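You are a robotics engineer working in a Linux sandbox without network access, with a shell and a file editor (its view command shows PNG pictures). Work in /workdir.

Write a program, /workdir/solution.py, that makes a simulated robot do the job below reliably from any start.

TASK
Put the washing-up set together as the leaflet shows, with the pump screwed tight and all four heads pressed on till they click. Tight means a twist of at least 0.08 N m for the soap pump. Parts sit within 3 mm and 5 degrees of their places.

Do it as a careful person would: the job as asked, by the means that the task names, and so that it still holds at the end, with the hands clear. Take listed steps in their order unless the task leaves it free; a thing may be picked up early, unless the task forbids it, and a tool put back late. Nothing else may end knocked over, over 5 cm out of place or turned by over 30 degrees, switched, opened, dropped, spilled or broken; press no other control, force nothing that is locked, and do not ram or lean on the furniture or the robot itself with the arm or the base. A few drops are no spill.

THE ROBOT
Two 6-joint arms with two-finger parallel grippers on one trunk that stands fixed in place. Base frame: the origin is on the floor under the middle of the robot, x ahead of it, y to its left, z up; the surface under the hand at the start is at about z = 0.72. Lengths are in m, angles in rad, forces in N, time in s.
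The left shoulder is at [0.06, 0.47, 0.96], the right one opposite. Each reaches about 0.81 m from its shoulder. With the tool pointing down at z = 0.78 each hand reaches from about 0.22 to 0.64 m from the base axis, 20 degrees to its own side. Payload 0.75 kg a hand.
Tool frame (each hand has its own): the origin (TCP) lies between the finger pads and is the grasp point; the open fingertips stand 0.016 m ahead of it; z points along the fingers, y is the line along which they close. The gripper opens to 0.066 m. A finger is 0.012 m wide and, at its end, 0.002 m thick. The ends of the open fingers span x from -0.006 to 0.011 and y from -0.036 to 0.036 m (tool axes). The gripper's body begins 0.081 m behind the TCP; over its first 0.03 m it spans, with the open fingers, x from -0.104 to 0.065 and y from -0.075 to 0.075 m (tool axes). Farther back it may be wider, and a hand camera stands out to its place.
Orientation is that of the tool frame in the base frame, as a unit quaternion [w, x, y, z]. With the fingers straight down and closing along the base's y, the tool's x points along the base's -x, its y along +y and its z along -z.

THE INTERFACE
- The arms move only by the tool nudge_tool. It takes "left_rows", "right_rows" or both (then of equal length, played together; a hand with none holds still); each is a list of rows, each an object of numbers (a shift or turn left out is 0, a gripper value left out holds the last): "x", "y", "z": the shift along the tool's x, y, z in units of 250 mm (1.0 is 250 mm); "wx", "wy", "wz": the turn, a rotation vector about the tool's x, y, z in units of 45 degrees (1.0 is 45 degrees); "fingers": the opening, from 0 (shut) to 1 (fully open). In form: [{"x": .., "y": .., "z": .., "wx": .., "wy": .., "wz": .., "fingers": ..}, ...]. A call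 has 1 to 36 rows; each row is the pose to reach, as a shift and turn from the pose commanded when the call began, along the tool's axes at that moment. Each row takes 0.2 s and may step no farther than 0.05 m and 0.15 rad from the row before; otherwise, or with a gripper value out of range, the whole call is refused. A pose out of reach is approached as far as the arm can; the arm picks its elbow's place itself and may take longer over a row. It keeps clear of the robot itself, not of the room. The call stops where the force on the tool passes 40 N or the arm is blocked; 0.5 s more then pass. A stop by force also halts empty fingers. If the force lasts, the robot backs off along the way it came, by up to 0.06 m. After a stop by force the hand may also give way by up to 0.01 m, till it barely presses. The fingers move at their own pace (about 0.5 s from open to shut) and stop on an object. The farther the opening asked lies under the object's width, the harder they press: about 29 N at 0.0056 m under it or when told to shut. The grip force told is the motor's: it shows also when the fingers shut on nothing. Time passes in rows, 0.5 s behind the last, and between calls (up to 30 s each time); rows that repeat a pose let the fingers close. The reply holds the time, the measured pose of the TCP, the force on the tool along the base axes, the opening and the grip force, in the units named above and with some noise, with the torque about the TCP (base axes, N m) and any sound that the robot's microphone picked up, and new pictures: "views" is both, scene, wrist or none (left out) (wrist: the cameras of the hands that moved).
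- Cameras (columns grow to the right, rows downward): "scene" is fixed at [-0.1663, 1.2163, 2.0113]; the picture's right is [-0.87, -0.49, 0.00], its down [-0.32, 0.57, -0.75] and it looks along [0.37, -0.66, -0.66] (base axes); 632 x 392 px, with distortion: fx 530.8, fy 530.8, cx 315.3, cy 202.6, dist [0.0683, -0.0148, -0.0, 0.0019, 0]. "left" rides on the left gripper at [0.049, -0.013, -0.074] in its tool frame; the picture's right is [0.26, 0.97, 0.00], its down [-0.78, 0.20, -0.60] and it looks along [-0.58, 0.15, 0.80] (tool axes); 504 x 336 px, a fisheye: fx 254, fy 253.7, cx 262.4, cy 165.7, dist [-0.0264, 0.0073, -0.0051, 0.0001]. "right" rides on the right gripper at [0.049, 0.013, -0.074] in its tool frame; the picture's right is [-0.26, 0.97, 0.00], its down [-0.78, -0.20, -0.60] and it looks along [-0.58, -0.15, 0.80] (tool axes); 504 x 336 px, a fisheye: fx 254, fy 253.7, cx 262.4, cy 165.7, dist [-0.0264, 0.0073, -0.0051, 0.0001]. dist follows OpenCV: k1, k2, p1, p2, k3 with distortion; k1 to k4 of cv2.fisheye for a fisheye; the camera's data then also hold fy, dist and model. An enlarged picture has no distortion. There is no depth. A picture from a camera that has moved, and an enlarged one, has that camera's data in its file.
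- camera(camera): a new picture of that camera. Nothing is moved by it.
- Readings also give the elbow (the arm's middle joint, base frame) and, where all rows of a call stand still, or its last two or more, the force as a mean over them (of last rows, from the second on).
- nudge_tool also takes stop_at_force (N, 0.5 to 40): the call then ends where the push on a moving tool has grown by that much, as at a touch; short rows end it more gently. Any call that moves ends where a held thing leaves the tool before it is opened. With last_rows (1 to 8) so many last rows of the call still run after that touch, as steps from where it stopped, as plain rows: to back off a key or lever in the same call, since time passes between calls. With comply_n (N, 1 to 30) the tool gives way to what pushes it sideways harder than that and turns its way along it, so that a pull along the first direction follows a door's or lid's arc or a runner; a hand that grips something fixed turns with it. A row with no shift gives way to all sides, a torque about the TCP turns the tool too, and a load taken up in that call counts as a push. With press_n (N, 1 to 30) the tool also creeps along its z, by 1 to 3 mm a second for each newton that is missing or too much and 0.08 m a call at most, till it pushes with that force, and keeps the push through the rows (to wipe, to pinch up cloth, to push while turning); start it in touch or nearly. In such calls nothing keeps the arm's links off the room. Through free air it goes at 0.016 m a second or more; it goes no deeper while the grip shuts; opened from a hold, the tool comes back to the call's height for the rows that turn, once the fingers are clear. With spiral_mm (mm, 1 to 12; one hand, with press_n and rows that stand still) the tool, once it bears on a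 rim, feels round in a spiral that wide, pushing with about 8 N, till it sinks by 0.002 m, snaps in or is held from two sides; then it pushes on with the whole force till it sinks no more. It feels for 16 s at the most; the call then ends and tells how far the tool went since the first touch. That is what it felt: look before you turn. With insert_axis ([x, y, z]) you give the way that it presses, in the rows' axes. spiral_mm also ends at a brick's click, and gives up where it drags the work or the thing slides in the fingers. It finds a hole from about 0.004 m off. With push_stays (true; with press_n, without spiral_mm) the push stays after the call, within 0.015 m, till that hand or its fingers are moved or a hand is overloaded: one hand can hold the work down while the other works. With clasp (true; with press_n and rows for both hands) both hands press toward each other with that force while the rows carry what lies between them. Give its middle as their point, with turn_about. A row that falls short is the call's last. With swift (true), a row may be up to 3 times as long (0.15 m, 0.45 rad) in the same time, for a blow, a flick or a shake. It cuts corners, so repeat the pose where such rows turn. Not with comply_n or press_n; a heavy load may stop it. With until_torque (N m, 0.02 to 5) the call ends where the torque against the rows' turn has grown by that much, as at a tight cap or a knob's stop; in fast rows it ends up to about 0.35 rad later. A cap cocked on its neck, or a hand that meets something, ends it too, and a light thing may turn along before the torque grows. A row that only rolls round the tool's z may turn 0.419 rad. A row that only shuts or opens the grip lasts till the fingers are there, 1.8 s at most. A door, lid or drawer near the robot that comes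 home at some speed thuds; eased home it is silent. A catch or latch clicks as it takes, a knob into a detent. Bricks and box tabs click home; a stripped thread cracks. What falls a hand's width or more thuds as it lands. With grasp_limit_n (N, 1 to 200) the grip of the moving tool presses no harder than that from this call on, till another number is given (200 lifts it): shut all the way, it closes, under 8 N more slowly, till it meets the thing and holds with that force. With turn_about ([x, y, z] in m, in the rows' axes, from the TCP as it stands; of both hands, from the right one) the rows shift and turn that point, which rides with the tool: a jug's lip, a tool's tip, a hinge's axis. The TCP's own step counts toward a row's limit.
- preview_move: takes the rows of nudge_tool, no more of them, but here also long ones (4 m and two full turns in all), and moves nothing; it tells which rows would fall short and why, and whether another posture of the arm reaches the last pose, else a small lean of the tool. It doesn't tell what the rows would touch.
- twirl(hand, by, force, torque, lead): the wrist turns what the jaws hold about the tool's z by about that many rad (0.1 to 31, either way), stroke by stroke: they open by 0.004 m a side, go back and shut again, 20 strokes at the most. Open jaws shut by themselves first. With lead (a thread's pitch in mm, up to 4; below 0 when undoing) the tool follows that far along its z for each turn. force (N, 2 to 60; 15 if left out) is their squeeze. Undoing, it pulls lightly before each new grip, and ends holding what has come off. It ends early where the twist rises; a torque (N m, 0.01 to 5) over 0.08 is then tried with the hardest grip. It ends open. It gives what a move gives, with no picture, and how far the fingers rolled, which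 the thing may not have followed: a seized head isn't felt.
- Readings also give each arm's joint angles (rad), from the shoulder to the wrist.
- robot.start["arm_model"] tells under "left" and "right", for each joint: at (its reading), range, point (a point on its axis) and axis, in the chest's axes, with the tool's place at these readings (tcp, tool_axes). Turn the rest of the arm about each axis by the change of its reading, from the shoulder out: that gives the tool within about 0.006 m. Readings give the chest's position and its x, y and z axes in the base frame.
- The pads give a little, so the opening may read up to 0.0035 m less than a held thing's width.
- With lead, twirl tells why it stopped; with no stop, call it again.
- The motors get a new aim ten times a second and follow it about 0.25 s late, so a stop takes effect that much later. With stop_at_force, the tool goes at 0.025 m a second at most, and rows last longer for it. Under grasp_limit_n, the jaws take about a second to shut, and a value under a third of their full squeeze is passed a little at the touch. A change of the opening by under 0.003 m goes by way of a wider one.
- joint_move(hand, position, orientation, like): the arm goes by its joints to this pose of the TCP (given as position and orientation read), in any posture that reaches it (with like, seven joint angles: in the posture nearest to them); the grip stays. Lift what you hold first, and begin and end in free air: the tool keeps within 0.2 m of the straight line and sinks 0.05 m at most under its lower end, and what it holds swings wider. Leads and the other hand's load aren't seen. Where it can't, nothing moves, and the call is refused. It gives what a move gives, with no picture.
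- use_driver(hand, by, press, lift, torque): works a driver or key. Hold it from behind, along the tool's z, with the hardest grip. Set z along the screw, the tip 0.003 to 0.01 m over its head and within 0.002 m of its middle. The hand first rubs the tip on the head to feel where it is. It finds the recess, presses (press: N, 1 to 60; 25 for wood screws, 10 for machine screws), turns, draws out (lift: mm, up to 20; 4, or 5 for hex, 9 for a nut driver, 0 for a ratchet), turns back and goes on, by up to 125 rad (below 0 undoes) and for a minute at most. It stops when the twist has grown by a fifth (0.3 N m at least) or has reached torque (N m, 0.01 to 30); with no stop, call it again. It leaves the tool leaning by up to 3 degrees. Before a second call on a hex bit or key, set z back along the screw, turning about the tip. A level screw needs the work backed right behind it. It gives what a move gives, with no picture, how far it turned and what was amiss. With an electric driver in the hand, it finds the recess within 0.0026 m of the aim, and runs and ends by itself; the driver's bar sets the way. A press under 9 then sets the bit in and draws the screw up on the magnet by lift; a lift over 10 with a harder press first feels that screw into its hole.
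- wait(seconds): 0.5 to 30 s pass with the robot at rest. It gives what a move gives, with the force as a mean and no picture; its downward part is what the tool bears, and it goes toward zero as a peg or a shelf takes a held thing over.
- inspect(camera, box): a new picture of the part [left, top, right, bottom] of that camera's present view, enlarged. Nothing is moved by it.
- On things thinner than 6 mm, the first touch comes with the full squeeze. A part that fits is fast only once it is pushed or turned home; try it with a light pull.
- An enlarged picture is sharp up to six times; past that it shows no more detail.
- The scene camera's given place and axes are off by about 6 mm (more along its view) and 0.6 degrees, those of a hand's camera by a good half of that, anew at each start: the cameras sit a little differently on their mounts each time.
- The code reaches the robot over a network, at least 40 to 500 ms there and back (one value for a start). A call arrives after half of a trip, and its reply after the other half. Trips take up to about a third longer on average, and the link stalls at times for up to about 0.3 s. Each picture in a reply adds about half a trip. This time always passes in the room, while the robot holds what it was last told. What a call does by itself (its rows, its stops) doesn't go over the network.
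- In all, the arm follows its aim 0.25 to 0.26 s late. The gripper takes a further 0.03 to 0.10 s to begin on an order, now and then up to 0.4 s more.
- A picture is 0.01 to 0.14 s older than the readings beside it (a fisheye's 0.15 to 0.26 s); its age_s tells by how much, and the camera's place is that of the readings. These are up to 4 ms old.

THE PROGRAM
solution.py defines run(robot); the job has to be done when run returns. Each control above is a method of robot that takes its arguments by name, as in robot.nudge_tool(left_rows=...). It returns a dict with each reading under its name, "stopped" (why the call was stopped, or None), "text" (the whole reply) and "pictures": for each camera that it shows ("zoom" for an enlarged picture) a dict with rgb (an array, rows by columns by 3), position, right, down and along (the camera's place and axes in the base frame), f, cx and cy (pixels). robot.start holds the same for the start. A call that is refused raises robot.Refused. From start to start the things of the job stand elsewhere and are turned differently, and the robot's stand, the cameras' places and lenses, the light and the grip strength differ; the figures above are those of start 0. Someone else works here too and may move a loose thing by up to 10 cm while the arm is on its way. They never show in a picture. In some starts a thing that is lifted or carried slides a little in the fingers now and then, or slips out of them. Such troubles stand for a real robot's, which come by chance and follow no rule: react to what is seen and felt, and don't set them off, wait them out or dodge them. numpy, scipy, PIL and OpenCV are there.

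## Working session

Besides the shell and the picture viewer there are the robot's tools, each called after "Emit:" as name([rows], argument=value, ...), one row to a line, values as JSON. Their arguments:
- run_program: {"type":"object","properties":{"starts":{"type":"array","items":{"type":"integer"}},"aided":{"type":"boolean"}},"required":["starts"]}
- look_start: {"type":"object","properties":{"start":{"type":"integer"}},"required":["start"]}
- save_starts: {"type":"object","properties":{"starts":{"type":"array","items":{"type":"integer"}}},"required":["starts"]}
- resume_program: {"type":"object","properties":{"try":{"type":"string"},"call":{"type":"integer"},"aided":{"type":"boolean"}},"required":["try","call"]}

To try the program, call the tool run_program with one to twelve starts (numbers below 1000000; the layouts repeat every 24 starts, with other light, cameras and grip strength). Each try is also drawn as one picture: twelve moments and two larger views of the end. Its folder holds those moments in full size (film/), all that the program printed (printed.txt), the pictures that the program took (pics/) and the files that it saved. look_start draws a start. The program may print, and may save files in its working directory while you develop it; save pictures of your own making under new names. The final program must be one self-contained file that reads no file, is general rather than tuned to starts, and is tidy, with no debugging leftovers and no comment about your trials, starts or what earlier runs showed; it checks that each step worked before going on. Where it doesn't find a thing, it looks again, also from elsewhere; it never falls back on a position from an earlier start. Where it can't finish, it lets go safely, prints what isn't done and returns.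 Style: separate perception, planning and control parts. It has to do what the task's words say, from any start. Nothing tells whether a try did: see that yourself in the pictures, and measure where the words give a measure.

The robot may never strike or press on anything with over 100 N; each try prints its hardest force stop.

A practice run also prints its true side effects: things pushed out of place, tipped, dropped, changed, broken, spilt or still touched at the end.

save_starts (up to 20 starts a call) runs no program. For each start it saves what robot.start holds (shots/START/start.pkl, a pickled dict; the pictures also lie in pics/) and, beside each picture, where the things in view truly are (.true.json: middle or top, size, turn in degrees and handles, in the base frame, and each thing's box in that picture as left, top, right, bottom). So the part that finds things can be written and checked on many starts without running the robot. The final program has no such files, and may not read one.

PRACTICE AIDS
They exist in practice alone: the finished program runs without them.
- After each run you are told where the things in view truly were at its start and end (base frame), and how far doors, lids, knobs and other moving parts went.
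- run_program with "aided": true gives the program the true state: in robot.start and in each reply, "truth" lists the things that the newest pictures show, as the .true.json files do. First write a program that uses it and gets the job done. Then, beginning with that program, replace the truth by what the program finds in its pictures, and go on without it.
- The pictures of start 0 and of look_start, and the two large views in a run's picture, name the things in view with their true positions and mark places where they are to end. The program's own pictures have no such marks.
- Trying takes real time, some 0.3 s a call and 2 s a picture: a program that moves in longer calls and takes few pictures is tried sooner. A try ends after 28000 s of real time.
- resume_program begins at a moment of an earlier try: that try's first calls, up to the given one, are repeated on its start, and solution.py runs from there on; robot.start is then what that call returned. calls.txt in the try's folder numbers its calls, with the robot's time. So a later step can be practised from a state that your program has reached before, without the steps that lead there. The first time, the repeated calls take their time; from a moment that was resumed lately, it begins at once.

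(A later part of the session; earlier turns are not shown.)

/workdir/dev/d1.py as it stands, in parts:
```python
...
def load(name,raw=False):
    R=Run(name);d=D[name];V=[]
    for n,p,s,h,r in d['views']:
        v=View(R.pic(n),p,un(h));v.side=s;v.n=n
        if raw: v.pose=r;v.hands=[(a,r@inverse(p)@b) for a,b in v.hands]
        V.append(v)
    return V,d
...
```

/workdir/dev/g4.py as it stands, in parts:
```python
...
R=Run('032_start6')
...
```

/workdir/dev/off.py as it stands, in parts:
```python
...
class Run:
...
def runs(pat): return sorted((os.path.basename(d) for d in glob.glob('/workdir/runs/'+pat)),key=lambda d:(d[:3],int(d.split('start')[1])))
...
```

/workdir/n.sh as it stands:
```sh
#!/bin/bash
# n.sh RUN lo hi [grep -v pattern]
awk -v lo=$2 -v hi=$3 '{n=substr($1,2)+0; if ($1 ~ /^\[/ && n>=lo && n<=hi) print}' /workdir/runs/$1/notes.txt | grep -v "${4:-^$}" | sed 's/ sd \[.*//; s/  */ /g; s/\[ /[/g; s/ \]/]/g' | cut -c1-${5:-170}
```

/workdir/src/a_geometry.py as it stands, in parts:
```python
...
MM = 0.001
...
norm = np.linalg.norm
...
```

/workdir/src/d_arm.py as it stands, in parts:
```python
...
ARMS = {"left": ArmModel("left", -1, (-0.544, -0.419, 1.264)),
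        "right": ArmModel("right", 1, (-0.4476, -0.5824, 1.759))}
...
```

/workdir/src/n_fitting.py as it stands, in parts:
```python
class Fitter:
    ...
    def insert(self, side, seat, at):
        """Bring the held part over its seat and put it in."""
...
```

Emit:
run_program(starts=[25,27,30,31,32,41,43,37], aided=true)

```text
start 25: the program ran to its end; ended at 1762 s after 1187 calls; force stops 0; side effects: none; picture: runs/034_start25/film.png
truly, at the start (base frame, m): stone sink stand middle [0.36, -0.04, 0.748], turned -4.0 degrees; white sponge holder middle [0.699, 0.277, 0.759], turned 176.0 degrees; green divider middle [0.442, 0.125, 0.768], turned -90.0 degrees; green divider middle [0.502, 0.125, 0.768], turned -90.0 degrees; green soap dispenser middle [0.545, 0.24, 0.779], turned -23.0 degrees; pink sponge block middle [0.529, -0.007, 0.762], turned -120.0 degrees; blue scouring block middle [0.559, 0.382, 0.734], turned -103.0 degrees; teal tipped brush handle middle [0.645, -0.485, 0.784], turned -90.0 degrees; orange tipped brush handle middle [0.645, -0.325, 0.784], turned -90.0 degrees; purple tipped brush handle middle [0.645, -0.405, 0.784], turned -90.0 degrees; soap pump middle [0.665, 0.136, 0.743], turned -176.0 degrees; pump head middle [0.576, 0.154, 0.739], turned -113.0 degrees; teal bottle brush head middle [0.743, -0.418, 0.755], turned -105.0 degrees; orange pot brush head middle [0.491, -0.17, 0.745], turned -37.0 degrees; purple sponge head middle [0.639, -0.095, 0.753], turned 39.0 degrees; wooden tray middle [0.45, 0.748, 0.737], turned -90.0 degrees
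truly, at the end (base frame, m): stone sink stand middle [0.327, -0.012, 0.748], turned -5.0 degrees; white sponge holder middle [0.324, -0.04, 0.763], turned -5.0 degrees; green divider middle [0.351, -0.041, 0.775], turned -94.0 degrees; green divider middle [0.313, -0.039, 0.775], turned -95.0 degrees; green soap dispenser middle [0.284, -0.037, 0.786], turned -4.0 degrees; pink sponge block middle [0.331, -0.04, 0.778], turned -5.0 degrees; blue scouring block middle [0.371, -0.043, 0.778], turned 176.0 degrees; teal tipped brush handle middle [0.266, 0.038, 0.795], turned -4.0 degrees; orange tipped brush handle middle [0.33, 0.033, 0.795], turned -66.0 degrees; purple tipped brush handle middle [0.395, 0.028, 0.795], turned -23.0 degrees; soap pump middle [0.284, -0.037, 0.807], turned -27.0 degrees; pump head middle [0.283, -0.048, 0.864], turned -5.0 degrees; orange pot brush head middle [0.33, 0.033, 0.865], turned -48.0 degrees; purple sponge head middle [0.395, 0.028, 0.873], turned 113.0 degrees; walnut drying board middle [0.55, -0.405, 0.737], turned -90.0 degrees
Trouble: the blue block could not be fitted as it was held.
Trouble: the blue block could not be fitted as it was held.
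Trouble: the blue block could not be fitted as it was held.
Trouble: the blue block could not be fitted as it was held.
Trouble: the blue block could not be fitted as it was held.
The washing-up set is put together.
calls 1187 real 2140 in calls 1829 cpu 210

start 27: the program ran to its end; ended at 1578 s after 1107 calls; force stops 0; side effects: none; picture: runs/034_start27/film.png
truly, at the start (base frame, m): stone sink stand middle [0.547, -0.008, 0.748], turned -54.0 degrees; white sponge holder middle [0.714, 0.305, 0.758], turned -45.0 degrees; green divider middle [0.443, 0.225, 0.768], turned -90.0 degrees; green divider middle [0.502, 0.225, 0.768], turned -90.0 degrees; green soap dispenser middle [0.293, 0.174, 0.77], turned -110.0 degrees; pink sponge block middle [0.326, 0.266, 0.743], turned 84.0 degrees; blue scouring block middle [0.343, 0.419, 0.734], turned 15.0 degrees; teal tipped brush handle middle [0.645, -0.385, 0.784], turned -90.0 degrees; orange tipped brush handle middle [0.645, -0.225, 0.784], turned -90.0 degrees; purple tipped brush handle middle [0.645, -0.305, 0.784], turned -90.0 degrees; soap pump middle [0.414, 0.333, 0.743], turned 120.0 degrees; pump head middle [0.548, 0.462, 0.73], turned 70.0 degrees; teal bottle brush head middle [0.381, -0.135, 0.755], turned 5.0 degrees; orange pot brush head middle [0.466, -0.299, 0.754], turned 111.0 degrees; purple sponge head middle [0.395, -0.249, 0.753], turned 129.0 degrees; walnut drying board middle [0.55, -0.305, 0.737], turned -90.0 degrees
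truly, at the end (base frame, m): stone sink stand middle [0.344, -0.004, 0.748], turned -42.0 degrees; white sponge holder middle [0.326, -0.024, 0.763], turned -42.0 degrees; green divider middle [0.318, -0.017, 0.775], turned -132.0 degrees; green divider middle [0.346, -0.042, 0.775], turned 48.0 degrees; green soap dispenser middle [0.299, 0.002, 0.786], turned -132.0 degrees; pink sponge block middle [0.332, -0.03, 0.778], turned 138.0 degrees; blue scouring block middle [0.361, -0.056, 0.778], turned -42.0 degrees; teal tipped brush handle middle [0.326, 0.073, 0.795], turned -47.0 degrees; orange tipped brush handle middle [0.375, 0.03, 0.795], turned -15.0 degrees; purple tipped brush handle middle [0.423, -0.014, 0.795], turned -63.0 degrees; soap pump middle [0.299, 0.002, 0.807], turned 124.0 degrees; pump head middle [0.292, -0.006, 0.864], turned -41.0 degrees; teal bottle brush head middle [0.326, 0.074, 0.875], turned -26.0 degrees; orange pot brush head middle [0.375, 0.03, 0.866], turned -127.0 degrees; purple sponge head middle [0.423, -0.014, 0.873], turned 27.0 degrees; walnut drying board middle [0.55, -0.305, 0.737], turned -90.0 degrees
Trouble: the blue block could not be fitted as it was held.
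Trouble: the blue block could not be fitted as it was held.
The washing-up set is put together.
calls 1107 real 1985 in calls 1706 cpu 177

start 30: the program ran to its end; ended at 1389 s after 985 calls; force stops 0; side effects: none; picture: runs/034_start30/film.png
truly, at the start (base frame, m): stone sink stand middle [0.524, -0.054, 0.748], turned 1.0 degrees; white sponge holder middle [0.702, 0.334, 0.759], turned -11.0 degrees; green divider middle [0.442, 0.225, 0.768], turned -90.0 degrees; green divider middle [0.502, 0.225, 0.768], turned -90.0 degrees; green soap dispenser middle [0.338, 0.282, 0.77], turned -14.0 degrees; pink sponge block middle [0.321, 0.162, 0.762], turned 151.0 degrees; blue scouring block middle [0.43, 0.363, 0.771], turned -141.0 degrees; teal tipped brush handle middle [0.645, -0.385, 0.784], turned -90.0 degrees; orange tipped brush handle middle [0.645, -0.225, 0.784], turned -90.0 degrees; purple tipped brush handle middle [0.645, -0.305, 0.784], turned -90.0 degrees; soap pump middle [0.499, 0.148, 0.735], turned -71.0 degrees; pump head middle [0.465, 0.086, 0.73], turned 165.0 degrees; teal bottle brush head middle [0.423, -0.269, 0.764], turned 70.0 degrees; orange pot brush head middle [0.477, -0.462, 0.745], turned -54.0 degrees; purple sponge head middle [0.371, -0.041, 0.753], turned -68.0 degrees; beech drying board middle [0.55, 0.295, 0.749], turned -90.0 degrees
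truly, at the end (base frame, m): stone sink stand middle [0.328, 0.021, 0.748], turned 8.0 degrees; white sponge holder middle [0.331, -0.006, 0.763], turned 7.0 degrees; green divider middle [0.32, -0.007, 0.775], turned -83.0 degrees; green divider middle [0.358, -0.002, 0.775], turned -82.0 degrees; green soap dispenser middle [0.292, -0.01, 0.786], turned 8.0 degrees; pink sponge block middle [0.338, -0.005, 0.778], turned -173.0 degrees; blue scouring block middle [0.378, 0.0, 0.778], turned 8.0 degrees; teal tipped brush handle middle [0.257, 0.056, 0.795], turned -1.0 degrees; orange tipped brush handle middle [0.321, 0.066, 0.795], turned -65.0 degrees; purple tipped brush handle middle [0.386, 0.075, 0.795], turned -47.0 degrees; soap pump middle [0.292, -0.01, 0.807], turned -23.0 degrees; pump head middle [0.293, -0.021, 0.864], turned 7.0 degrees; teal bottle brush head middle [0.257, 0.056, 0.875], turned 80.0 degrees; orange pot brush head middle [0.322, 0.066, 0.866], turned 96.0 degrees; purple sponge head middle [0.386, 0.075, 0.873], turned -179.0 degrees; walnut drying board middle [0.55, -0.305, 0.737], turned -90.0 degrees
Trouble: the orange head is not where it was.
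The washing-up set is put together.
calls 985 real 1840 in calls 1576 cpu 165

start 31: the program ran to its end; ended at 648 s after 394 calls; force stops 0; side effects: none; picture: runs/034_start31/film.png
truly, at the start (base frame, m): stone sink stand middle [0.419, -0.053, 0.748], turned -25.0 degrees; white sponge holder middle [0.666, 0.346, 0.76], turned -179.0 degrees; green divider middle [0.443, 0.175, 0.768], turned -90.0 degrees; green divider middle [0.502, 0.175, 0.768], turned -90.0 degrees; green soap dispenser middle [0.328, 0.106, 0.77], turned 160.0 degrees; pink sponge block middle [0.354, 0.27, 0.762], turned 71.0 degrees; blue scouring block middle [0.551, 0.176, 0.771], turned -94.0 degrees; teal tipped brush handle middle [0.645, -0.435, 0.784], turned -90.0 degrees; orange tipped brush handle middle [0.645, -0.275, 0.784], turned -90.0 degrees; purple tipped brush handle middle [0.645, -0.355, 0.784], turned -90.0 degrees; soap pump middle [0.736, 0.28, 0.735], turned 135.0 degrees; pump head middle [0.431, 0.398, 0.729], turned 159.0 degrees; teal bottle brush head middle [0.73, -0.325, 0.755], turned -102.0 degrees; orange pot brush head middle [0.528, -0.338, 0.754], turned -73.0 degrees; purple sponge head middle [0.656, -0.588, 0.753], turned -81.0 degrees; wooden tray middle [0.45, 0.798, 0.737], turned -90.0 degrees
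truly, at the end (base frame, m): stone sink stand middle [0.33, 0.011, 0.748], turned 8.0 degrees; white sponge holder middle [0.335, -0.015, 0.763], turned 8.0 degrees; green divider middle [0.362, -0.011, 0.775], turned -83.0 degrees; green divider middle [0.323, -0.016, 0.775], turned -82.0 degrees; green soap dispenser middle [0.297, -0.02, 0.786], turned -172.0 degrees; pink sponge block middle [0.354, 0.27, 0.762], turned 71.0 degrees; blue scouring block middle [0.551, 0.176, 0.771], turned -94.0 degrees; teal tipped brush handle middle [0.645, -0.435, 0.784], turned -90.0 degrees; orange tipped brush handle middle [0.645, -0.275, 0.784], turned -90.0 degrees; purple tipped brush handle middle [0.645, -0.355, 0.784], turned -90.0 degrees; soap pump middle [0.808, 0.221, 0.736], turned 133.0 degrees; pump head middle [0.431, 0.398, 0.729], turned 159.0 degrees; teal bottle brush head middle [0.73, -0.325, 0.755], turned -102.0 degrees; orange pot brush head middle [0.528, -0.338, 0.754], turned -73.0 degrees; purple sponge head middle [0.656, -0.588, 0.753], turned -81.0 degrees; walnut drying board middle [0.55, -0.355, 0.737], turned -90.0 degrees
Trouble: the pump is not where it was.
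Trouble: the pump cannot be gripped where it lies.
Trouble: the pump cannot be gripped where it lies.
Trouble: the pump cannot be gripped where it lies.
Trouble: the pump cannot be gripped where it lies.
Trouble: the pump cannot be gripped where it lies.
Trouble: the pump cannot be gripped where it lies.
Giving up: the pump cannot be gripped where it lies.
Not done: pump on dispenser, pump head on pump, blue block on holder, pink block on holder, teal handle on stand, orange handle on stand, purple handle on stand, teal head on teal handle, orange head on orange handle, purple head on purple handle.
calls 394 real 842 in calls 594 cpu 151

start 32: the program ran to its end; ended at 1619 s after 974 calls; force stops 0; side effects: none; picture: runs/034_start32/film.png
truly, at the start (base frame, m): stone sink stand middle [0.402, -0.087, 0.748], turned -96.0 degrees; white sponge holder middle [0.642, 0.129, 0.76], turned -36.0 degrees; green divider middle [0.493, 0.175, 0.768], turned -90.0 degrees; green divider middle [0.552, 0.175, 0.768], turned -90.0 degrees; green soap dispenser middle [0.706, 0.355, 0.779], turned -59.0 degrees; pink sponge block middle [0.646, 0.461, 0.762], turned 78.0 degrees; blue scouring block middle [0.403, 0.291, 0.734], turned -125.0 degrees; teal tipped brush handle middle [0.695, -0.435, 0.784], turned -90.0 degrees; orange tipped brush handle middle [0.695, -0.275, 0.784], turned -90.0 degrees; purple tipped brush handle middle [0.695, -0.355, 0.784], turned -90.0 degrees; soap pump middle [0.568, 0.017, 0.735], turned -23.0 degrees; pump head middle [0.467, 0.063, 0.73], turned -30.0 degrees; teal bottle brush head middle [0.533, -0.282, 0.764], turned -108.0 degrees; orange pot brush head middle [0.57, -0.531, 0.745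], turned -17.0 degrees; purple sponge head middle [0.797, -0.402, 0.753], turned -132.0 degrees; walnut drying board middle [0.6, -0.355, 0.737], turned -90.0 degrees
truly, at the end (base frame, m): stone sink stand middle [0.323, -0.019, 0.748], turned -71.0 degrees; white sponge holder middle [0.298, -0.027, 0.763], turned -71.0 degrees; green divider middle [0.295, -0.017, 0.775], turned 19.0 degrees; green divider middle [0.307, -0.054, 0.775], turned 19.0 degrees; green soap dispenser middle [0.284, 0.01, 0.786], turned -162.0 degrees; pink sponge block middle [0.3, -0.035, 0.778], turned 109.0 degrees; blue scouring block middle [0.314, -0.071, 0.778], turned 109.0 degrees; teal tipped brush handle middle [0.344, 0.057, 0.795], turned -4.0 degrees; orange tipped brush handle middle [0.366, -0.005, 0.795], turned -16.0 degrees; purple tipped brush handle middle [0.387, -0.066, 0.795], turned -56.0 degrees; soap pump middle [0.284, 0.01, 0.807], turned -108.0 degrees; pump head middle [0.274, 0.007, 0.864], turned -71.0 degrees; teal bottle brush head middle [0.344, 0.057, 0.875], turned -30.0 degrees; orange pot brush head middle [0.366, -0.005, 0.866], turned 63.0 degrees; purple sponge head middle [0.387, -0.066, 0.873], turned 48.0 degrees; walnut drying board middle [0.6, -0.355, 0.737], turned -90.0 degrees
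The washing-up set is put together.
calls 974 real 1958 in calls 1723 cpu 146

start 41: the program ran to its end; ended at 1900 s after 977 calls; force stops 0; side effects: none; picture: runs/034_start41/film.png
truly, at the start (base frame, m): stone sink stand middle [0.52, -0.062, 0.748], turned -26.0 degrees; white sponge holder middle [0.357, 0.167, 0.751], turned 110.0 degrees; green divider middle [0.443, 0.175, 0.768], turned -90.0 degrees; green divider middle [0.502, 0.175, 0.768], turned -90.0 degrees; green soap dispenser middle [0.376, 0.322, 0.77], turned -161.0 degrees; pink sponge block middle [0.75, 0.31, 0.734], turned 179.0 degrees; blue scouring block middle [0.363, 0.405, 0.762], turned -94.0 degrees; teal tipped brush handle middle [0.645, -0.435, 0.784], turned -90.0 degrees; orange tipped brush handle middle [0.645, -0.275, 0.784], turned -90.0 degrees; purple tipped brush handle middle [0.645, -0.355, 0.784], turned -90.0 degrees; soap pump middle [0.635, 0.379, 0.743], turned -47.0 degrees; pump head middle [0.492, 0.095, 0.729], turned 26.0 degrees; teal bottle brush head middle [0.597, -0.528, 0.755], turned 139.0 degrees; orange pot brush head middle [0.448, -0.598, 0.745], turned 164.0 degrees; purple sponge head middle [0.464, -0.162, 0.739], turned -13.0 degrees; walnut drying board middle [0.55, -0.355, 0.737], turned -90.0 degrees
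truly, at the end (base frame, m): stone sink stand middle [0.337, 0.046, 0.748], turned -32.0 degrees; white sponge holder middle [0.323, 0.023, 0.763], turned -32.0 degrees; green divider middle [0.346, 0.009, 0.775], turned -122.0 degrees; green divider middle [0.313, 0.03, 0.775], turned -122.0 degrees; green soap dispenser middle [0.289, 0.044, 0.786], turned -123.0 degrees; pink sponge block middle [0.329, 0.02, 0.778], turned 148.0 degrees; blue scouring block middle [0.362, -0.001, 0.778], turned -33.0 degrees; teal tipped brush handle middle [0.305, 0.119, 0.795], turned -34.0 degrees; orange tipped brush handle middle [0.36, 0.085, 0.795], turned -25.0 degrees; purple tipped brush handle middle [0.415, 0.05, 0.795], turned -37.0 degrees; soap pump middle [0.289, 0.044, 0.807], turned 120.0 degrees; pump head middle [0.283, 0.035, 0.864], turned -33.0 degrees; teal bottle brush head middle [0.305, 0.119, 0.875], turned -107.0 degrees; orange pot brush head middle [0.36, 0.085, 0.866], turned 92.0 degrees; purple sponge head middle [0.415, 0.05, 0.873], turned -84.0 degrees; walnut drying board middle [0.55, -0.355, 0.737], turned -90.0 degrees
The washing-up set is put together.
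calls 977 real 2146 in calls 1898 cpu 155

start 43: the program ran to its end; ended at 2036 s after 1151 calls; force stops 0; side effects: none; picture: runs/034_start43/film.png
truly, at the start (base frame, m): stone sink stand middle [0.432, -0.04, 0.748], turned 24.0 degrees; white sponge holder middle [0.655, 0.4, 0.76], turned 106.0 degrees; green divider middle [0.443, 0.225, 0.768], turned -90.0 degrees; green divider middle [0.502, 0.225, 0.768], turned -90.0 degrees; green soap dispenser middle [0.554, 0.086, 0.744], turned -86.0 degrees; pink sponge block middle [0.296, 0.161, 0.762], turned 171.0 degrees; blue scouring block middle [0.36, 0.312, 0.762], turned -36.0 degrees; teal tipped brush handle middle [0.645, -0.385, 0.784], turned -90.0 degrees; orange tipped brush handle middle [0.645, -0.225, 0.784], turned -90.0 degrees; purple tipped brush handle middle [0.645, -0.305, 0.784], turned -90.0 degrees; soap pump middle [0.653, -0.095, 0.735], turned -10.0 degrees; pump head middle [0.495, 0.288, 0.739], turned 10.0 degrees; teal bottle brush head middle [0.45, -0.185, 0.764], turned 90.0 degrees; orange pot brush head middle [0.587, -0.342, 0.754], turned -104.0 degrees; purple sponge head middle [0.595, -0.422, 0.762], turned -26.0 degrees; walnut drying board middle [0.55, -0.305, 0.737], turned -90.0 degrees
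truly, at the end (base frame, m): stone sink stand middle [0.357, 0.0, 0.748], turned 31.0 degrees; white sponge holder middle [0.371, -0.024, 0.763], turned 31.0 degrees; green divider middle [0.361, -0.03, 0.775], turned -59.0 degrees; green divider middle [0.395, -0.01, 0.775], turned -59.0 degrees; green soap dispenser middle [0.339, -0.043, 0.786], turned -59.0 degrees; pink sponge block middle [0.296, 0.161, 0.762], turned 171.0 degrees; blue scouring block middle [0.373, 0.227, 0.762], turned 0.0 degrees; teal tipped brush handle middle [0.645, -0.385, 0.784], turned -90.0 degrees; orange tipped brush handle middle [0.645, -0.225, 0.784], turned -90.0 degrees; purple tipped brush handle middle [0.645, -0.305, 0.784], turned -90.0 degrees; soap pump middle [0.339, -0.043, 0.807], turned -125.0 degrees; pump head middle [0.344, -0.052, 0.864], turned 32.0 degrees; teal bottle brush head middle [0.45, -0.185, 0.764], turned 90.0 degrees; orange pot brush head middle [0.587, -0.342, 0.754], turned -104.0 degrees; purple sponge head middle [0.595, -0.422, 0.762], turned -26.0 degrees; beech drying board middle [0.55, 0.295, 0.749], turned -90.0 degrees
Trouble: there is no good grip for the blue block.
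Trouble: there is no good grip for the blue block.
Trouble: there is no good grip for the blue block.
Trouble: there is no good grip for the blue block.
Trouble: there is no good grip for the blue block.
Trouble: there is no good grip for the blue block.
Trouble: there is no good grip for the blue block.
Giving up: there is no good grip for the blue block.
Not done: blue block on holder, pink block on holder, teal handle on stand, orange handle on stand, purple handle on stand, teal head on teal handle, orange head on orange handle, purple head on purple handle.
calls 1151 real 2161 in calls 1898 cpu 186

start 37: the program ran to its end; ended at 1634 s after 1040 calls; force stops 0; side effects: none; picture: runs/034_start37/film.png
truly, at the start (base frame, m): stone sink stand middle [0.547, 0.01, 0.748], turned 93.0 degrees; white sponge holder middle [0.704, 0.371, 0.757], turned -91.0 degrees; green divider middle [0.442, 0.225, 0.768], turned -90.0 degrees; green divider middle [0.502, 0.225, 0.768], turned -90.0 degrees; green soap dispenser middle [0.495, 0.391, 0.779], turned 118.0 degrees; pink sponge block middle [0.619, 0.361, 0.771], turned -43.0 degrees; blue scouring block middle [0.416, 0.098, 0.762], turned -110.0 degrees; teal tipped brush handle middle [0.645, -0.385, 0.784], turned -90.0 degrees; orange tipped brush handle middle [0.645, -0.225, 0.784], turned -90.0 degrees; purple tipped brush handle middle [0.645, -0.305, 0.784], turned -90.0 degrees; soap pump middle [0.347, 0.123, 0.735], turned -84.0 degrees; pump head middle [0.608, 0.234, 0.739], turned 51.0 degrees; teal bottle brush head middle [0.32, -0.362, 0.738], turned 94.0 degrees; orange pot brush head middle [0.506, -0.34, 0.754], turned -27.0 degrees; purple sponge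 head middle [0.383, -0.132, 0.753], turned -172.0 degrees; walnut drying board middle [0.55, -0.305, 0.737], turned -90.0 degrees
truly, at the end (base frame, m): stone sink stand middle [0.301, 0.044, 0.748], turned 101.0 degrees; white sponge holder middle [0.327, 0.049, 0.763], turned 101.0 degrees; green divider middle [0.323, 0.076, 0.775], turned 11.0 degrees; green divider middle [0.329, 0.038, 0.775], turned 11.0 degrees; green soap dispenser middle [0.335, 0.011, 0.786], turned 10.0 degrees; pink sponge block middle [0.326, 0.057, 0.778], turned -79.0 degrees; blue scouring block middle [0.318, 0.094, 0.778], turned -80.0 degrees; teal tipped brush handle middle [0.27, -0.029, 0.795], turned -40.0 degrees; orange tipped brush handle middle [0.257, 0.035, 0.795], turned -47.0 degrees; purple tipped brush handle middle [0.244, 0.098, 0.795], turned -32.0 degrees; soap pump middle [0.335, 0.011, 0.807], turned 111.0 degrees; pump head middle [0.346, 0.013, 0.864], turned 101.0 degrees; teal bottle brush head middle [0.27, -0.029, 0.875], turned 75.0 degrees; orange pot brush head middle [0.257, 0.035, 0.865], turned 48.0 degrees; purple sponge head middle [0.244, 0.099, 0.873], turned -177.0 degrees; beech drying board middle [0.55, 0.295, 0.749], turned -90.0 degrees
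The washing-up set is put together.
calls 1040 real 2009 in calls 1749 cpu 164
```

```bash
cd /workdir && python dev/sc.py '034_*'; for r in 25 27 43; do echo == $r; grep -h "blue block\|HANDOVER\|TROUBLE" runs/034_start$r/notes.txt | grep -v " see " | awk '/STATE blue/{p=1} p' | sed 's/  */ /g' | cut -c1-130 | head -16; done
```

```text
034_start25 pump head 2.9 | green soap dispenser 2.3 | soap pump 2.3 | angle 1 []
034_start27 soap pump 2.0 | green soap dispenser 2.0 | pump head 2.0 | angle 2 []
034_start30 pink sponge block 2.2 | pump head 1.7 | soap pump 1.6 | angle 2 []
034_start31 purple sponge head FLIP 715.6 | teal tipped brush handle 617.0 | teal bottle brush head 611.5 | angle 154 ['purple sponge head FLIP']
034_start32 blue scouring block 2.0 | pump head 1.6 | green soap dispenser 1.2 | angle 1 []
034_start37 blue scouring block 1.8 | purple tipped brush handle 1.3 | green divider 1.1 | angle 1 []
034_start41 pink sponge block FLIP 1.7 | blue scouring block 1.4 | orange pot brush head 1.3 | angle 1 ['pink sponge block FLIP']
034_start43 purple sponge head 546.5 | teal tipped brush handle 535.6 | orange pot brush head 470.5 | angle 40 []
== 25
[617] STATE blue block cpu 124 real 1295
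[622] FIND blue block 2 0.84 [568 341 735] tilt 90 yaw 23 true-err [5. 1. 1.] tilt 90 yaw -103.0
[622] PLAN blue block exact 2.2 l p[ 0 0 55] a110 t20
[635] PLAN blue block aside 0.8 l p[ 0 0 72] a50 t40
[647] TROUBLE the blue block could not be fitted as it was held
[657] FIND blue block 2 0.34 [366 138 733] tilt 90 yaw 97 true-err [ 98. -21. -1.] tilt 90 yaw 117.0
[665] FIND blue block 4 0.76 [274 159 734] tilt 90 yaw -4 true-err [ 6. -0. -0.] tilt 90 yaw 117.0
[669] FIND blue block 2 0.83 [273 159 734] tilt 90 yaw 34 true-err [ 6. 0. -0.] tilt 90 yaw 117.0
[669] PLAN blue block exact 3.4 l p[ 0 0 55] a120 t30
[682] PLAN blue block aside 2.3 l p[ 0 0 55] a120 t30
[693] TROUBLE the blue block could not be fitted as it was held
[703] FIND blue block 2 0.76 [308 195 734] tilt 90 yaw -171 true-err [6. 0. 0.] tilt 90 yaw 37.0
[703] PLAN blue block exact 2.1 l p[ 0 0 55] a110 t20
[715] PLAN blue block aside 1.7 l p[ 0 0 72] a80 t10
[726] TROUBLE the blue block could not be fitted as it was held
[736] FIND blue block 2 0.77 [367 139 734] tilt 90 yaw 155 true-err [ 6. -0. -1.] tilt 90 yaw -8.0
== 27
[588] STATE blue block cpu 105 real 1167
[593] FIND blue block 2 0.72 [301 413 733] tilt 90 yaw 151 true-err [-1. 3. -1.] tilt 90 yaw 15.0
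[593] PLAN blue block exact 2.2 l p[ 0 0 55] a100 t10
[605] PLAN blue block aside 1.8 l p[ 0 0 72] a100 t10
[617] TROUBLE the blue block could not be fitted as it was held
[627] FIND blue block 2 0.79 [427 350 743] tilt 90 yaw -123 true-err [-1. 2. -0.] tilt 90 yaw -65.0
[627] PLAN blue block exact 2.2 l p[ 0 0 55] a100 t10
[639] PLAN blue block aside 1.3 l p[ 0 0 72] a40 t50
[651] TROUBLE the blue block could not be fitted as it was held
[661] FIND blue block 2 0.71 [429 350 742] tilt 90 yaw -95 true-err [-2. 2. -1.] tilt 90 yaw -65.0
[661] PLAN blue block exact 2.2 l p[ 0 0 55] a100 t10
[673] HANDOVER 1.9 r p[ 0 0 72] a0 t64
[716] FITTED blue block [-1.2 1.3 0.5] [-0.3 -0.3 0. ]
[721] CHECK blue block 2 [-1.6 0.9 0.2] [-0.3 -0.1 -0.1]
[721] PLAN blue block exact 0.5 r p[ 0 0 72] a0 t1
[731] ADJUST blue block
== 43
[573] STATE blue block cpu 92 real 1358
[578] FIND blue block 2 0.86 [359 309 720] tilt 0 yaw 143 true-err [-1. -3. 1.] tilt 0 yaw -36.0
[578] PLAN blue block exact none
[578] PLAN blue block aside 0.1 l p[ 0 0 72] a0 t0
[603] FIND blue block 2 0.87 [371 224 720] tilt 0 yaw 0 true-err [-2. -3. 1.] tilt 0 yaw 1.0
[603] PLAN blue block exact none
[603] PLAN blue block aside 0.1 l p[ 0 0 72] a0 t0
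[629] FIND blue block 2 0.86 [370 224 720] tilt 0 yaw -180 true-err [-2. -3. 1.] tilt 0 yaw 1.0
[629] PLAN blue block exact none
[629] PLAN blue block aside 0.1 l p[ 0 0 72] a0 t0
[650] TROUBLE there is no good grip for the blue block
[660] FIND blue block 2 0.86 [371 225 720] tilt 0 yaw -0 true-err [-2. -3. 1.] tilt 0 yaw 1.0
[660] PLAN blue block exact none
[660] PLAN blue block aside 0.1 l p[ 0 0 72] a0 t0
[687] FIND blue block 2 0.87 [371 224 720] tilt 0 yaw 180 true-err [-2. -3. 1.] tilt 0 yaw 1.0
[687] PLAN blue block exact none
```

```bash
cd /workdir && ./n.sh 034_start31 300 394 "see\|line\|view\|grip\|lower\|swing" 150 | head -20; cat dev/off.py; cat src/d_arm.py
```

```text
[320] FITTED dispenser [1.2 0.1 0.1] [0.1 0. 0.2]
[320] STATE pump cpu 86 real 628
[325] FIND pump 2 0.49 [700 234 737] tilt 90 yaw 134 true-err [5. -6. 2.] tilt 90 yaw 135.0
[325] PLAN pump exact none
[325] PLAN pump aside none
[325] PLAN pump aside 3.3 l p[2 0 62] a100 t46
[327] TROUBLE the pump is not where it was
[328] STATE stand cpu 93 real 655
[332] FIND stand 2 0.62 [333 9 720] tilt 0 yaw 7 true-err [3. -2. 1.] tilt 0 yaw 8.0
[336] FIND pump 2 0.01 [701 235 738] tilt 89 yaw 134 true-err [-66. 54. 3.] tilt 90 yaw 133.0
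[344] FIND pump 4 0.54 [772 174 736] tilt 90 yaw 133 true-err [6. -7. 0.] tilt 90 yaw 133.0
[348] FIND pump 2 0.5 [772 175 735] tilt 90 yaw 132 true-err [7. -7. 0.] tilt 90 yaw 133.0
[348] PLAN pump exact none
[348] PLAN pump aside none
[348] PLAN pump aside none
[349] STATE stand cpu 109 real 714
[353] FIND stand 2 0.61 [333 9 719] tilt 0 yaw 7 true-err [3. -2. 0.] tilt 0 yaw 8.0
[357] FIND pump 2 0.51 [771 174 735] tilt 89 yaw 134 true-err [5. -7. 1.] tilt 90 yaw 133.0
[357] PLAN pump exact none
[357] PLAN pump aside none
"""offline helpers: load a try, rebuild views, draw overlays"""
import sys,pickle,glob,json,os
os.environ['OPENBLAS_NUM_THREADS']='1'
exec(''.join(open(f).read() for f in sorted(glob.glob('/workdir/src/*.py')))+open('/workdir/dev/harness.py').read())
sys.path.insert(0,'/workdir/tmp');from mont import mont;from plot import plot
SH={p.name:p.shape for p in THINGS};SH.update({'f+':FINGERS[1],'f-':FINGERS[-1],'tips':OPEN_FINGERTIPS,**{s:a.body for s,a in ARMS.items()}})
PART={p.name:p for p in THINGS}
class Run:
    def __init__(s,name):
        s.dir='/workdir/runs/'+name;L=pickle.load(open(s.dir+'/log.pkl','rb'));s.L=L
        s.calls={e[1]:e[2:] for e in L if e[0]=='call'};s.fits=[e[1] for e in L if e[0]=='fit']
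        s.shots=[n for n,c in s.calls.items() if c[0]=='inspect']
        s.files=dict(zip(s.shots[::-1],sorted(glob.glob(s.dir+'/pics/*_zoom.png'),key=lambda f:-int(os.path.basename(f).split('_')[0]))))
    def pic(s,n):
        p=dict(s.calls[n][2]['pictures']['zoom']);p['rgb']=cv2.imread(s.files[n])[...,::-1].copy();return p
    def view(s,e): return View(s.pic(e['n']),e['cam'],un(e['hands']))
    def truth(s,upto=10**9):
        T={}
        for n,c in s.calls.items():
            if n>upto: break
            seen={}
            for t in c[2].get('truth') or []: seen.setdefault(t['name'],[]).append(t)
            for k,v in seen.items():
                if len(v)>=len(T.get(k,[])):T[k]=v
        return T
def un(l): return [(SH[n],p.astype(float)) for n,p in l]
def bright(rgb):
    im=rgb[...,::-1].astype(float);return np.ascontiguousarray(np.clip((im/np.percentile(im,99))**.75*245,0,255).astype('uint8'))
def draw(v,items,text='',sc=1,blockers=()):
    im=cv2.resize(bright(v.rgb),None,fx=sc,fy=sc,interpolation=cv2.INTER_CUBIC)
    for sh,P,*col in items:
        o=Outline(v,sh,P,[b for b in blockers if b[0] is not sh])
        if not len(o.index): continue
        d,w=o.match(3)
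        for p,ww in zip(o.pixels,w): cv2.circle(im,tuple((((p+.5)*sc-.5)*16).round().astype(int)),14,col[0] if col else (0,0,255) if ww<.3 else (255,0,0),-1,cv2.LINE_AA,4)
    cv2.putText(im,text,(3,20),0,.7,(0,0,0),4);cv2.putText(im,text,(3,20),0,.7,(0,255,255),2)
    return im
def shot(R,n,sc=1):
    F=[e for e in R.fits if e['n']==n]
    if not F:
        return draw(View(R.pic(n),np.eye(4),[]),[],str(n),sc)
    v=R.view(F[0])
    return draw(v,[(SH[e['shape']],v.pose@inverse(e['cam'])@e['pose']) for e in F],f"{n}{F[0]['side'][0]} "+' '.join(f"{e['q']:.2f}" for e in F),sc,un(F[-1]['blockers']))
class Replay:
    """world + eyes fed from a log; goto(n) gives the view of call n"""
    def __init__(s,R):
        s.R=R;s.start=copy.deepcopy(R.calls[0][2])
        for p in s.start['pictures'].values(): p['rgb']=np.zeros((336,504,3),np.uint8)
        s.w=World(s.start);s.e=Eyes(s,s.w)
        globals()['REC']=s;s.n=0;s.truth=R.truth()
    def inspect(s,**k): return {'pictures':{'zoom':s.R.pic(s.n)}}
    def goto(s,n):
        s.n=n;k=max(i for i,c in s.R.calls.items() if i<n and 'left_position' in c[2]);s.w.read(s.R.calls[k][2])
        s.side=s.R.calls[n][1]['camera'];return s.e.shoot(s.side,(0,0,1,1))
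def fitdims(build,p,free,obs,reaches=(6,5,4,3,3,3),prior=1.):
    "obs: [view, pose, guess, cov, blockers]"
    p=dict(p);p0=np.array([p[k] for k in free])
    for reach in reaches:
        sh=build(**p);dX=[]
        for k in free:
            s2=build(**{**p,k:p[k]+1e-4});dd,j=cKDTree(s2.edge_points).query(sh.edge_points);dX.append((s2.edge_points[j]-sh.edge_points)/1e-4*(dd<2e-5)[:,None])
        H=np.eye(len(free))/prior**2;g=-H@(np.array([p[k] for k in free])-p0);rs=[]
        for o in obs:
            v,P,G,C,B=o;ol=Outline(v,sh,P,B);S=np.linalg.inv(C)
            if ol.lengths.sum()<30: continue
            for it in range(3):
                ol.put(P);d,w=ol.match(reach);J=np.einsum('ij,ijk->ik',ol.normals,ol.flow);q=(w*ol.lengths).sum()/ol.lengths.sum();w=w*ol.lengths/20
                A=np.linalg.inv(J.T@(J*w[:,None])+S);b=J.T@(w*d)-S@twist_between(G,P)
                if it<2: P=moved(P,A@b)
            o[1]=P;rs.append((np.sqrt((w*d*d).sum()/w.sum()),q))
            K=np.stack([(J[:,:3]*(x[ol.index]@P[:3,:3].T)).sum(1) for x in dX],1);Bm=K.T@(J*w[:,None])
            H=H+K.T@(K*w[:,None])-Bm@A@Bm.T;g+=K.T@(w*d)-Bm@A@b
        for k,x in zip(free,np.linalg.solve(H,g)):p[k]+=x
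    print(' '.join(f'{k}={p[k]:.2f}({s:.2f})' for k,s in zip(free,np.sqrt(np.diag(np.linalg.inv(H))))),np.mean(rs,0),len(rs))
    return p
def dfl(f):
    import inspect;return {k:v.default for k,v in inspect.signature(f).parameters.items()}
def runs(pat): return sorted((os.path.basename(d) for d in glob.glob('/workdir/runs/'+pat)),key=lambda d:(d[:3],int(d.split('start')[1])))
def state(run,tag,k=0):
    R=run if isinstance(run,Run) else Run(run);st=[e[2] for e in R.L if e[0]=='state' and e[1]==tag][k]
    start=copy.deepcopy(R.calls[0][2]);last=[e for e in R.L if e[0]=='call' and e[1]<=st['n'] and 'left_position' in e[4]][-1][4]
    start.update({k:v for k,v in last.items() if k!='pictures'});w=World(start)
    w.belief.nodes={k:Node(**v) for k,v in st['nodes'].items()};w.belief.covariance=st['cov']
    w.known={PART[k] for k in st['known']};w.held={s:PART[k] for s,k in st['held'].items()};w.joints=st['joints'];w.st=st
    return w


FULL_OPENING = 66 * MM
PINCH_POINT = np.array([3.0, 0, 12]) * MM      # where the fingertips bear on a part, in the tool frame
FINGER_SECTIONS = (                            # z, x from, x to, inner y, outer y
    (-68, -17, 19, 7, 24), (-54, -22, 24, 6.3, 24.5), (-44, -22, 28, 5.4, 24.5), (-33, -18.5, 19, 4.4, 22.5),
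    (-22, -14.75, 15.95, 3.4, 18.1), (16, -1.75, 8.3, 0, 1.35))


def finger_rings(sign, gap=0):
    return [frame(z, x0, x1, *sorted((sign * (inner + gap / 2), sign * (outer + gap / 2))))
            for z, x0, x1, inner, outer in FINGER_SECTIONS]


FINGERS = {sign: Shape(["finger"] + finger_rings(sign)) for sign in (-1, 1)}
OPEN_FINGERTIPS = Shape(*[["cut", rings[-2], "finger", rings[-1]]
                          for rings in (finger_rings(sign, FULL_OPENING / MM) for sign in (-1, 1))], spacing=1 * MM)


class ArmModel:
    """The nominal build of one arm: its joints, its hand and its camera."""

    UPPER_ARM = np.array([0.06, 0.0, 0.3])
    FOREARM = 0.3
    HAND = 0.1997
    LOW = np.array([-2.0, -0.33, 0.38, -2.7, 0.2, -2.95])
    HIGH = np.array([2.4, 1.2, 3.0, 2.7, 2.15, 2.95])
    STIFFNESS = np.array([200, 260, 230, 100, 90, 30])      # N m per rad
    PARKED = np.array([0.2, -0.15, 1.6, 0.0, 1.5, 0.0])

    def __init__(self, side, sign, camera_turn):
        self.side, self.sign = side, sign
        self.shoulder = np.array([0.06, -0.47 * sign, 0.96])
        self.mount = pose(rot(camera_turn), np.array([48.6, 12.85 * sign, -74.0]) * MM)
        self.tool, self.camera = f"{side} tool", f"{side} camera"
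        self.body = Shape(block("hand", -14, 20, -75, 75, -92, -68), block("hand", -32, 32, -30, 30, -215, -92),
                          block("hand", 20, 66, 13 * sign - 11, 13 * sign + 11, -96, -76),
                          block("hand", -105, -32, -24, 24, -135, -80))
        self.body_points = self.body.scatter(170)[0]

    def steps(self, joints):
        """Each link's pose in the link before it, and the tool's in the last link."""
        q, s = np.moveaxis(np.asarray(joints), -1, 0), self.sign
        return [pose(rot_z(s * q[0])), pose(rot_y(q[1])) @ shift(*self.UPPER_ARM),
                pose(rot_y(q[2])) @ shift(z=self.FOREARM), pose(rot_z(s * q[3])), pose(rot_y(q[4])),
                pose(rot_z(s * q[5])) @ shift(z=self.HAND)]

    def forward(self, joints):
        tool = shift(*self.shoulder)
        for step in self.steps(joints):
            tool = tool @ step
        return tool

    def jacobian(self, joints, point=np.zeros(3)):
        """How a point that rides with the tool moves with each joint."""
        tools = self.forward(joints + 1e-5 * np.eye(7, 6)) @ shift(*point)
        return (tools[:6, :3, 3] - tools[6, :3, 3]).T / 1e-5

    def solve(self, tool):
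        """Joint angles for tool poses; a pose too far away gives a straight elbow."""
        wrist = tool[..., :3, 3] - self.HAND * tool[..., :3, 2] - self.shoulder
        upper, crook = norm(self.UPPER_ARM), np.arctan2(self.UPPER_ARM[0], self.UPPER_ARM[2])
        heading = np.arctan2(wrist[..., 1], wrist[..., 0])
        cosine = (np.sum(wrist ** 2, axis=-1) - upper ** 2 - self.FOREARM ** 2) / (2 * upper * self.FOREARM)
        bend = np.arccos(np.clip(cosine, -1, 1))
        lean = (np.arctan2(norm(wrist[..., :2], axis=-1), wrist[..., 2])
                - np.arctan2(self.FOREARM * np.sin(bend), upper + self.FOREARM * np.cos(bend)))
        m = np.swapaxes(rot_z(heading) @ rot_y(lean + bend), -1, -2) @ tool[..., :3, :3]
        return np.stack([self.sign * heading, lean - crook, bend + crook,
                         self.sign * np.arctan2(m[..., 1, 2], m[..., 0, 2]), np.arccos(np.clip(m[..., 2, 2], -1, 1)),
                         self.sign * np.arctan2(m[..., 2, 1], -m[..., 2, 0])], axis=-1)

    def ease(self, joints):
        """How far the nearest joint stays from its limit; negative out of reach."""
        return np.minimum(joints - self.LOW, self.HIGH - joints).min(axis=-1)

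    def hand_shapes(self, tool, opening):
        return [(FINGERS[s], tool @ shift(y=s * opening / 2)) for s in (-1, 1)] + [(self.body, tool)]


ARMS = {"left": ArmModel("left", -1, (-0.544, -0.419, 1.264)),
        "right": ArmModel("right", 1, (-0.4476, -0.5824, 1.759))}
OTHER = {"left": "right", "right": "left"}
```

```bash
cd /workdir && cat > dev/h1.py <<'E'
import sys; sys.path.insert(0,'/workdir/dev')
from off import *
seen=set()
for r in runs('0[23]*'):
    try: R=Run(r)
    except Exception: continue
    last={}; near={}
    for n,c in R.calls.items():
        rep=c[2]
        tools=[np.array(rep[s+'_position']) for s in ARMS if s+'_position' in rep]
        for k,p in last.items():
            if tools and min(norm(t-p) for t in tools)<0.075: near[k]=True
        for t in rep.get('truth') or []:
            k=t['name']; p=np.array(t['centre'])
            if 'divider' in k: continue
            if k in last and norm(p-last[k])>0.02 and not near.get(k) and p[2]<0.79 and (r.split('_')[1],k) not in seen:
                d=lambda q:min(norm((q-a.shoulder)[:2]) for a in ARMS.values())
                print(r,n,k[:18],f'{norm(p-last[k])/MM:.0f}mm r {d(last[k])/MM:.0f}->{d(p)/MM:.0f}'); seen.add((r.split('_')[1],k))
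            last[k]=p
E
python dev/h1.py; python - <<'E'
import json,glob,numpy as np
D=[]
for f in sorted(glob.glob('/workdir/shots/*/pics/*scene*.true.json')):
    d=json.load(open(f)); d=d if isinstance(d,list) else d.get('things',d)
    for t in d:
        if 'board' in t['name'] or 'stand' in t['name']: continue
        c=np.array(t.get('centre') or t.get('middle')); D.append((min(np.hypot(c[0]-.06,abs(c[1])-.47),9),t['name'][:14],f.split('/')[3]))
D.sort(reverse=True); print(len(D),[(round(a*1000),b,c) for a,b,c in D[:24]])
E
```

```text
020_start0 142 soap pump 45mm r 500->537
021_start0 376 stone sink stand 38mm r 562->526
021_start0 376 white sponge holde 470mm r 603->529
021_start0 376 green soap dispens 414mm r 320->567
028_start3 548 pump head 98mm r 488->419
028_start13 81 soap pump 53mm r 450->407
028_start17 638 pink sponge block 52mm r 708->756
032_start13 167 white sponge holde 342mm r 653->624
033_start11 174 white sponge holde 295mm r 663->417
033_start12 152 white sponge holde 276mm r 627->352
033_start15 168 white sponge holde 277mm r 710->527
280 [(740, 'purple sponge ', '8'), (732, 'white sponge h', '9'), (723, 'teal bottle br', '4'), (716, 'pink sponge bl', '18'), (713, 'pink sponge bl', '14'), (709, 'white sponge h', '15'), (708, 'pink sponge bl', '17'), (702, 'soap pump', '7'), (702, 'soap pump', '19'), (702, 'pump head', '4'), (697, 'purple sponge ', '12'), (691, 'soap pump', '1'), (690, 'purple sponge ', '1'), (686, 'teal bottle br', '7'), (685, 'teal bottle br', '1'), (681, 'soap pump', '8'), (681, 'orange tipped ', '0'), (675, 'white sponge h', '8'), (674, 'white sponge h', '3'), (672, 'white sponge h', '11'), (668, 'white sponge h', '1'), (664, 'orange tipped ', '9'), (664, 'orange tipped ', '8'), (664, 'white sponge h', '4')]
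```

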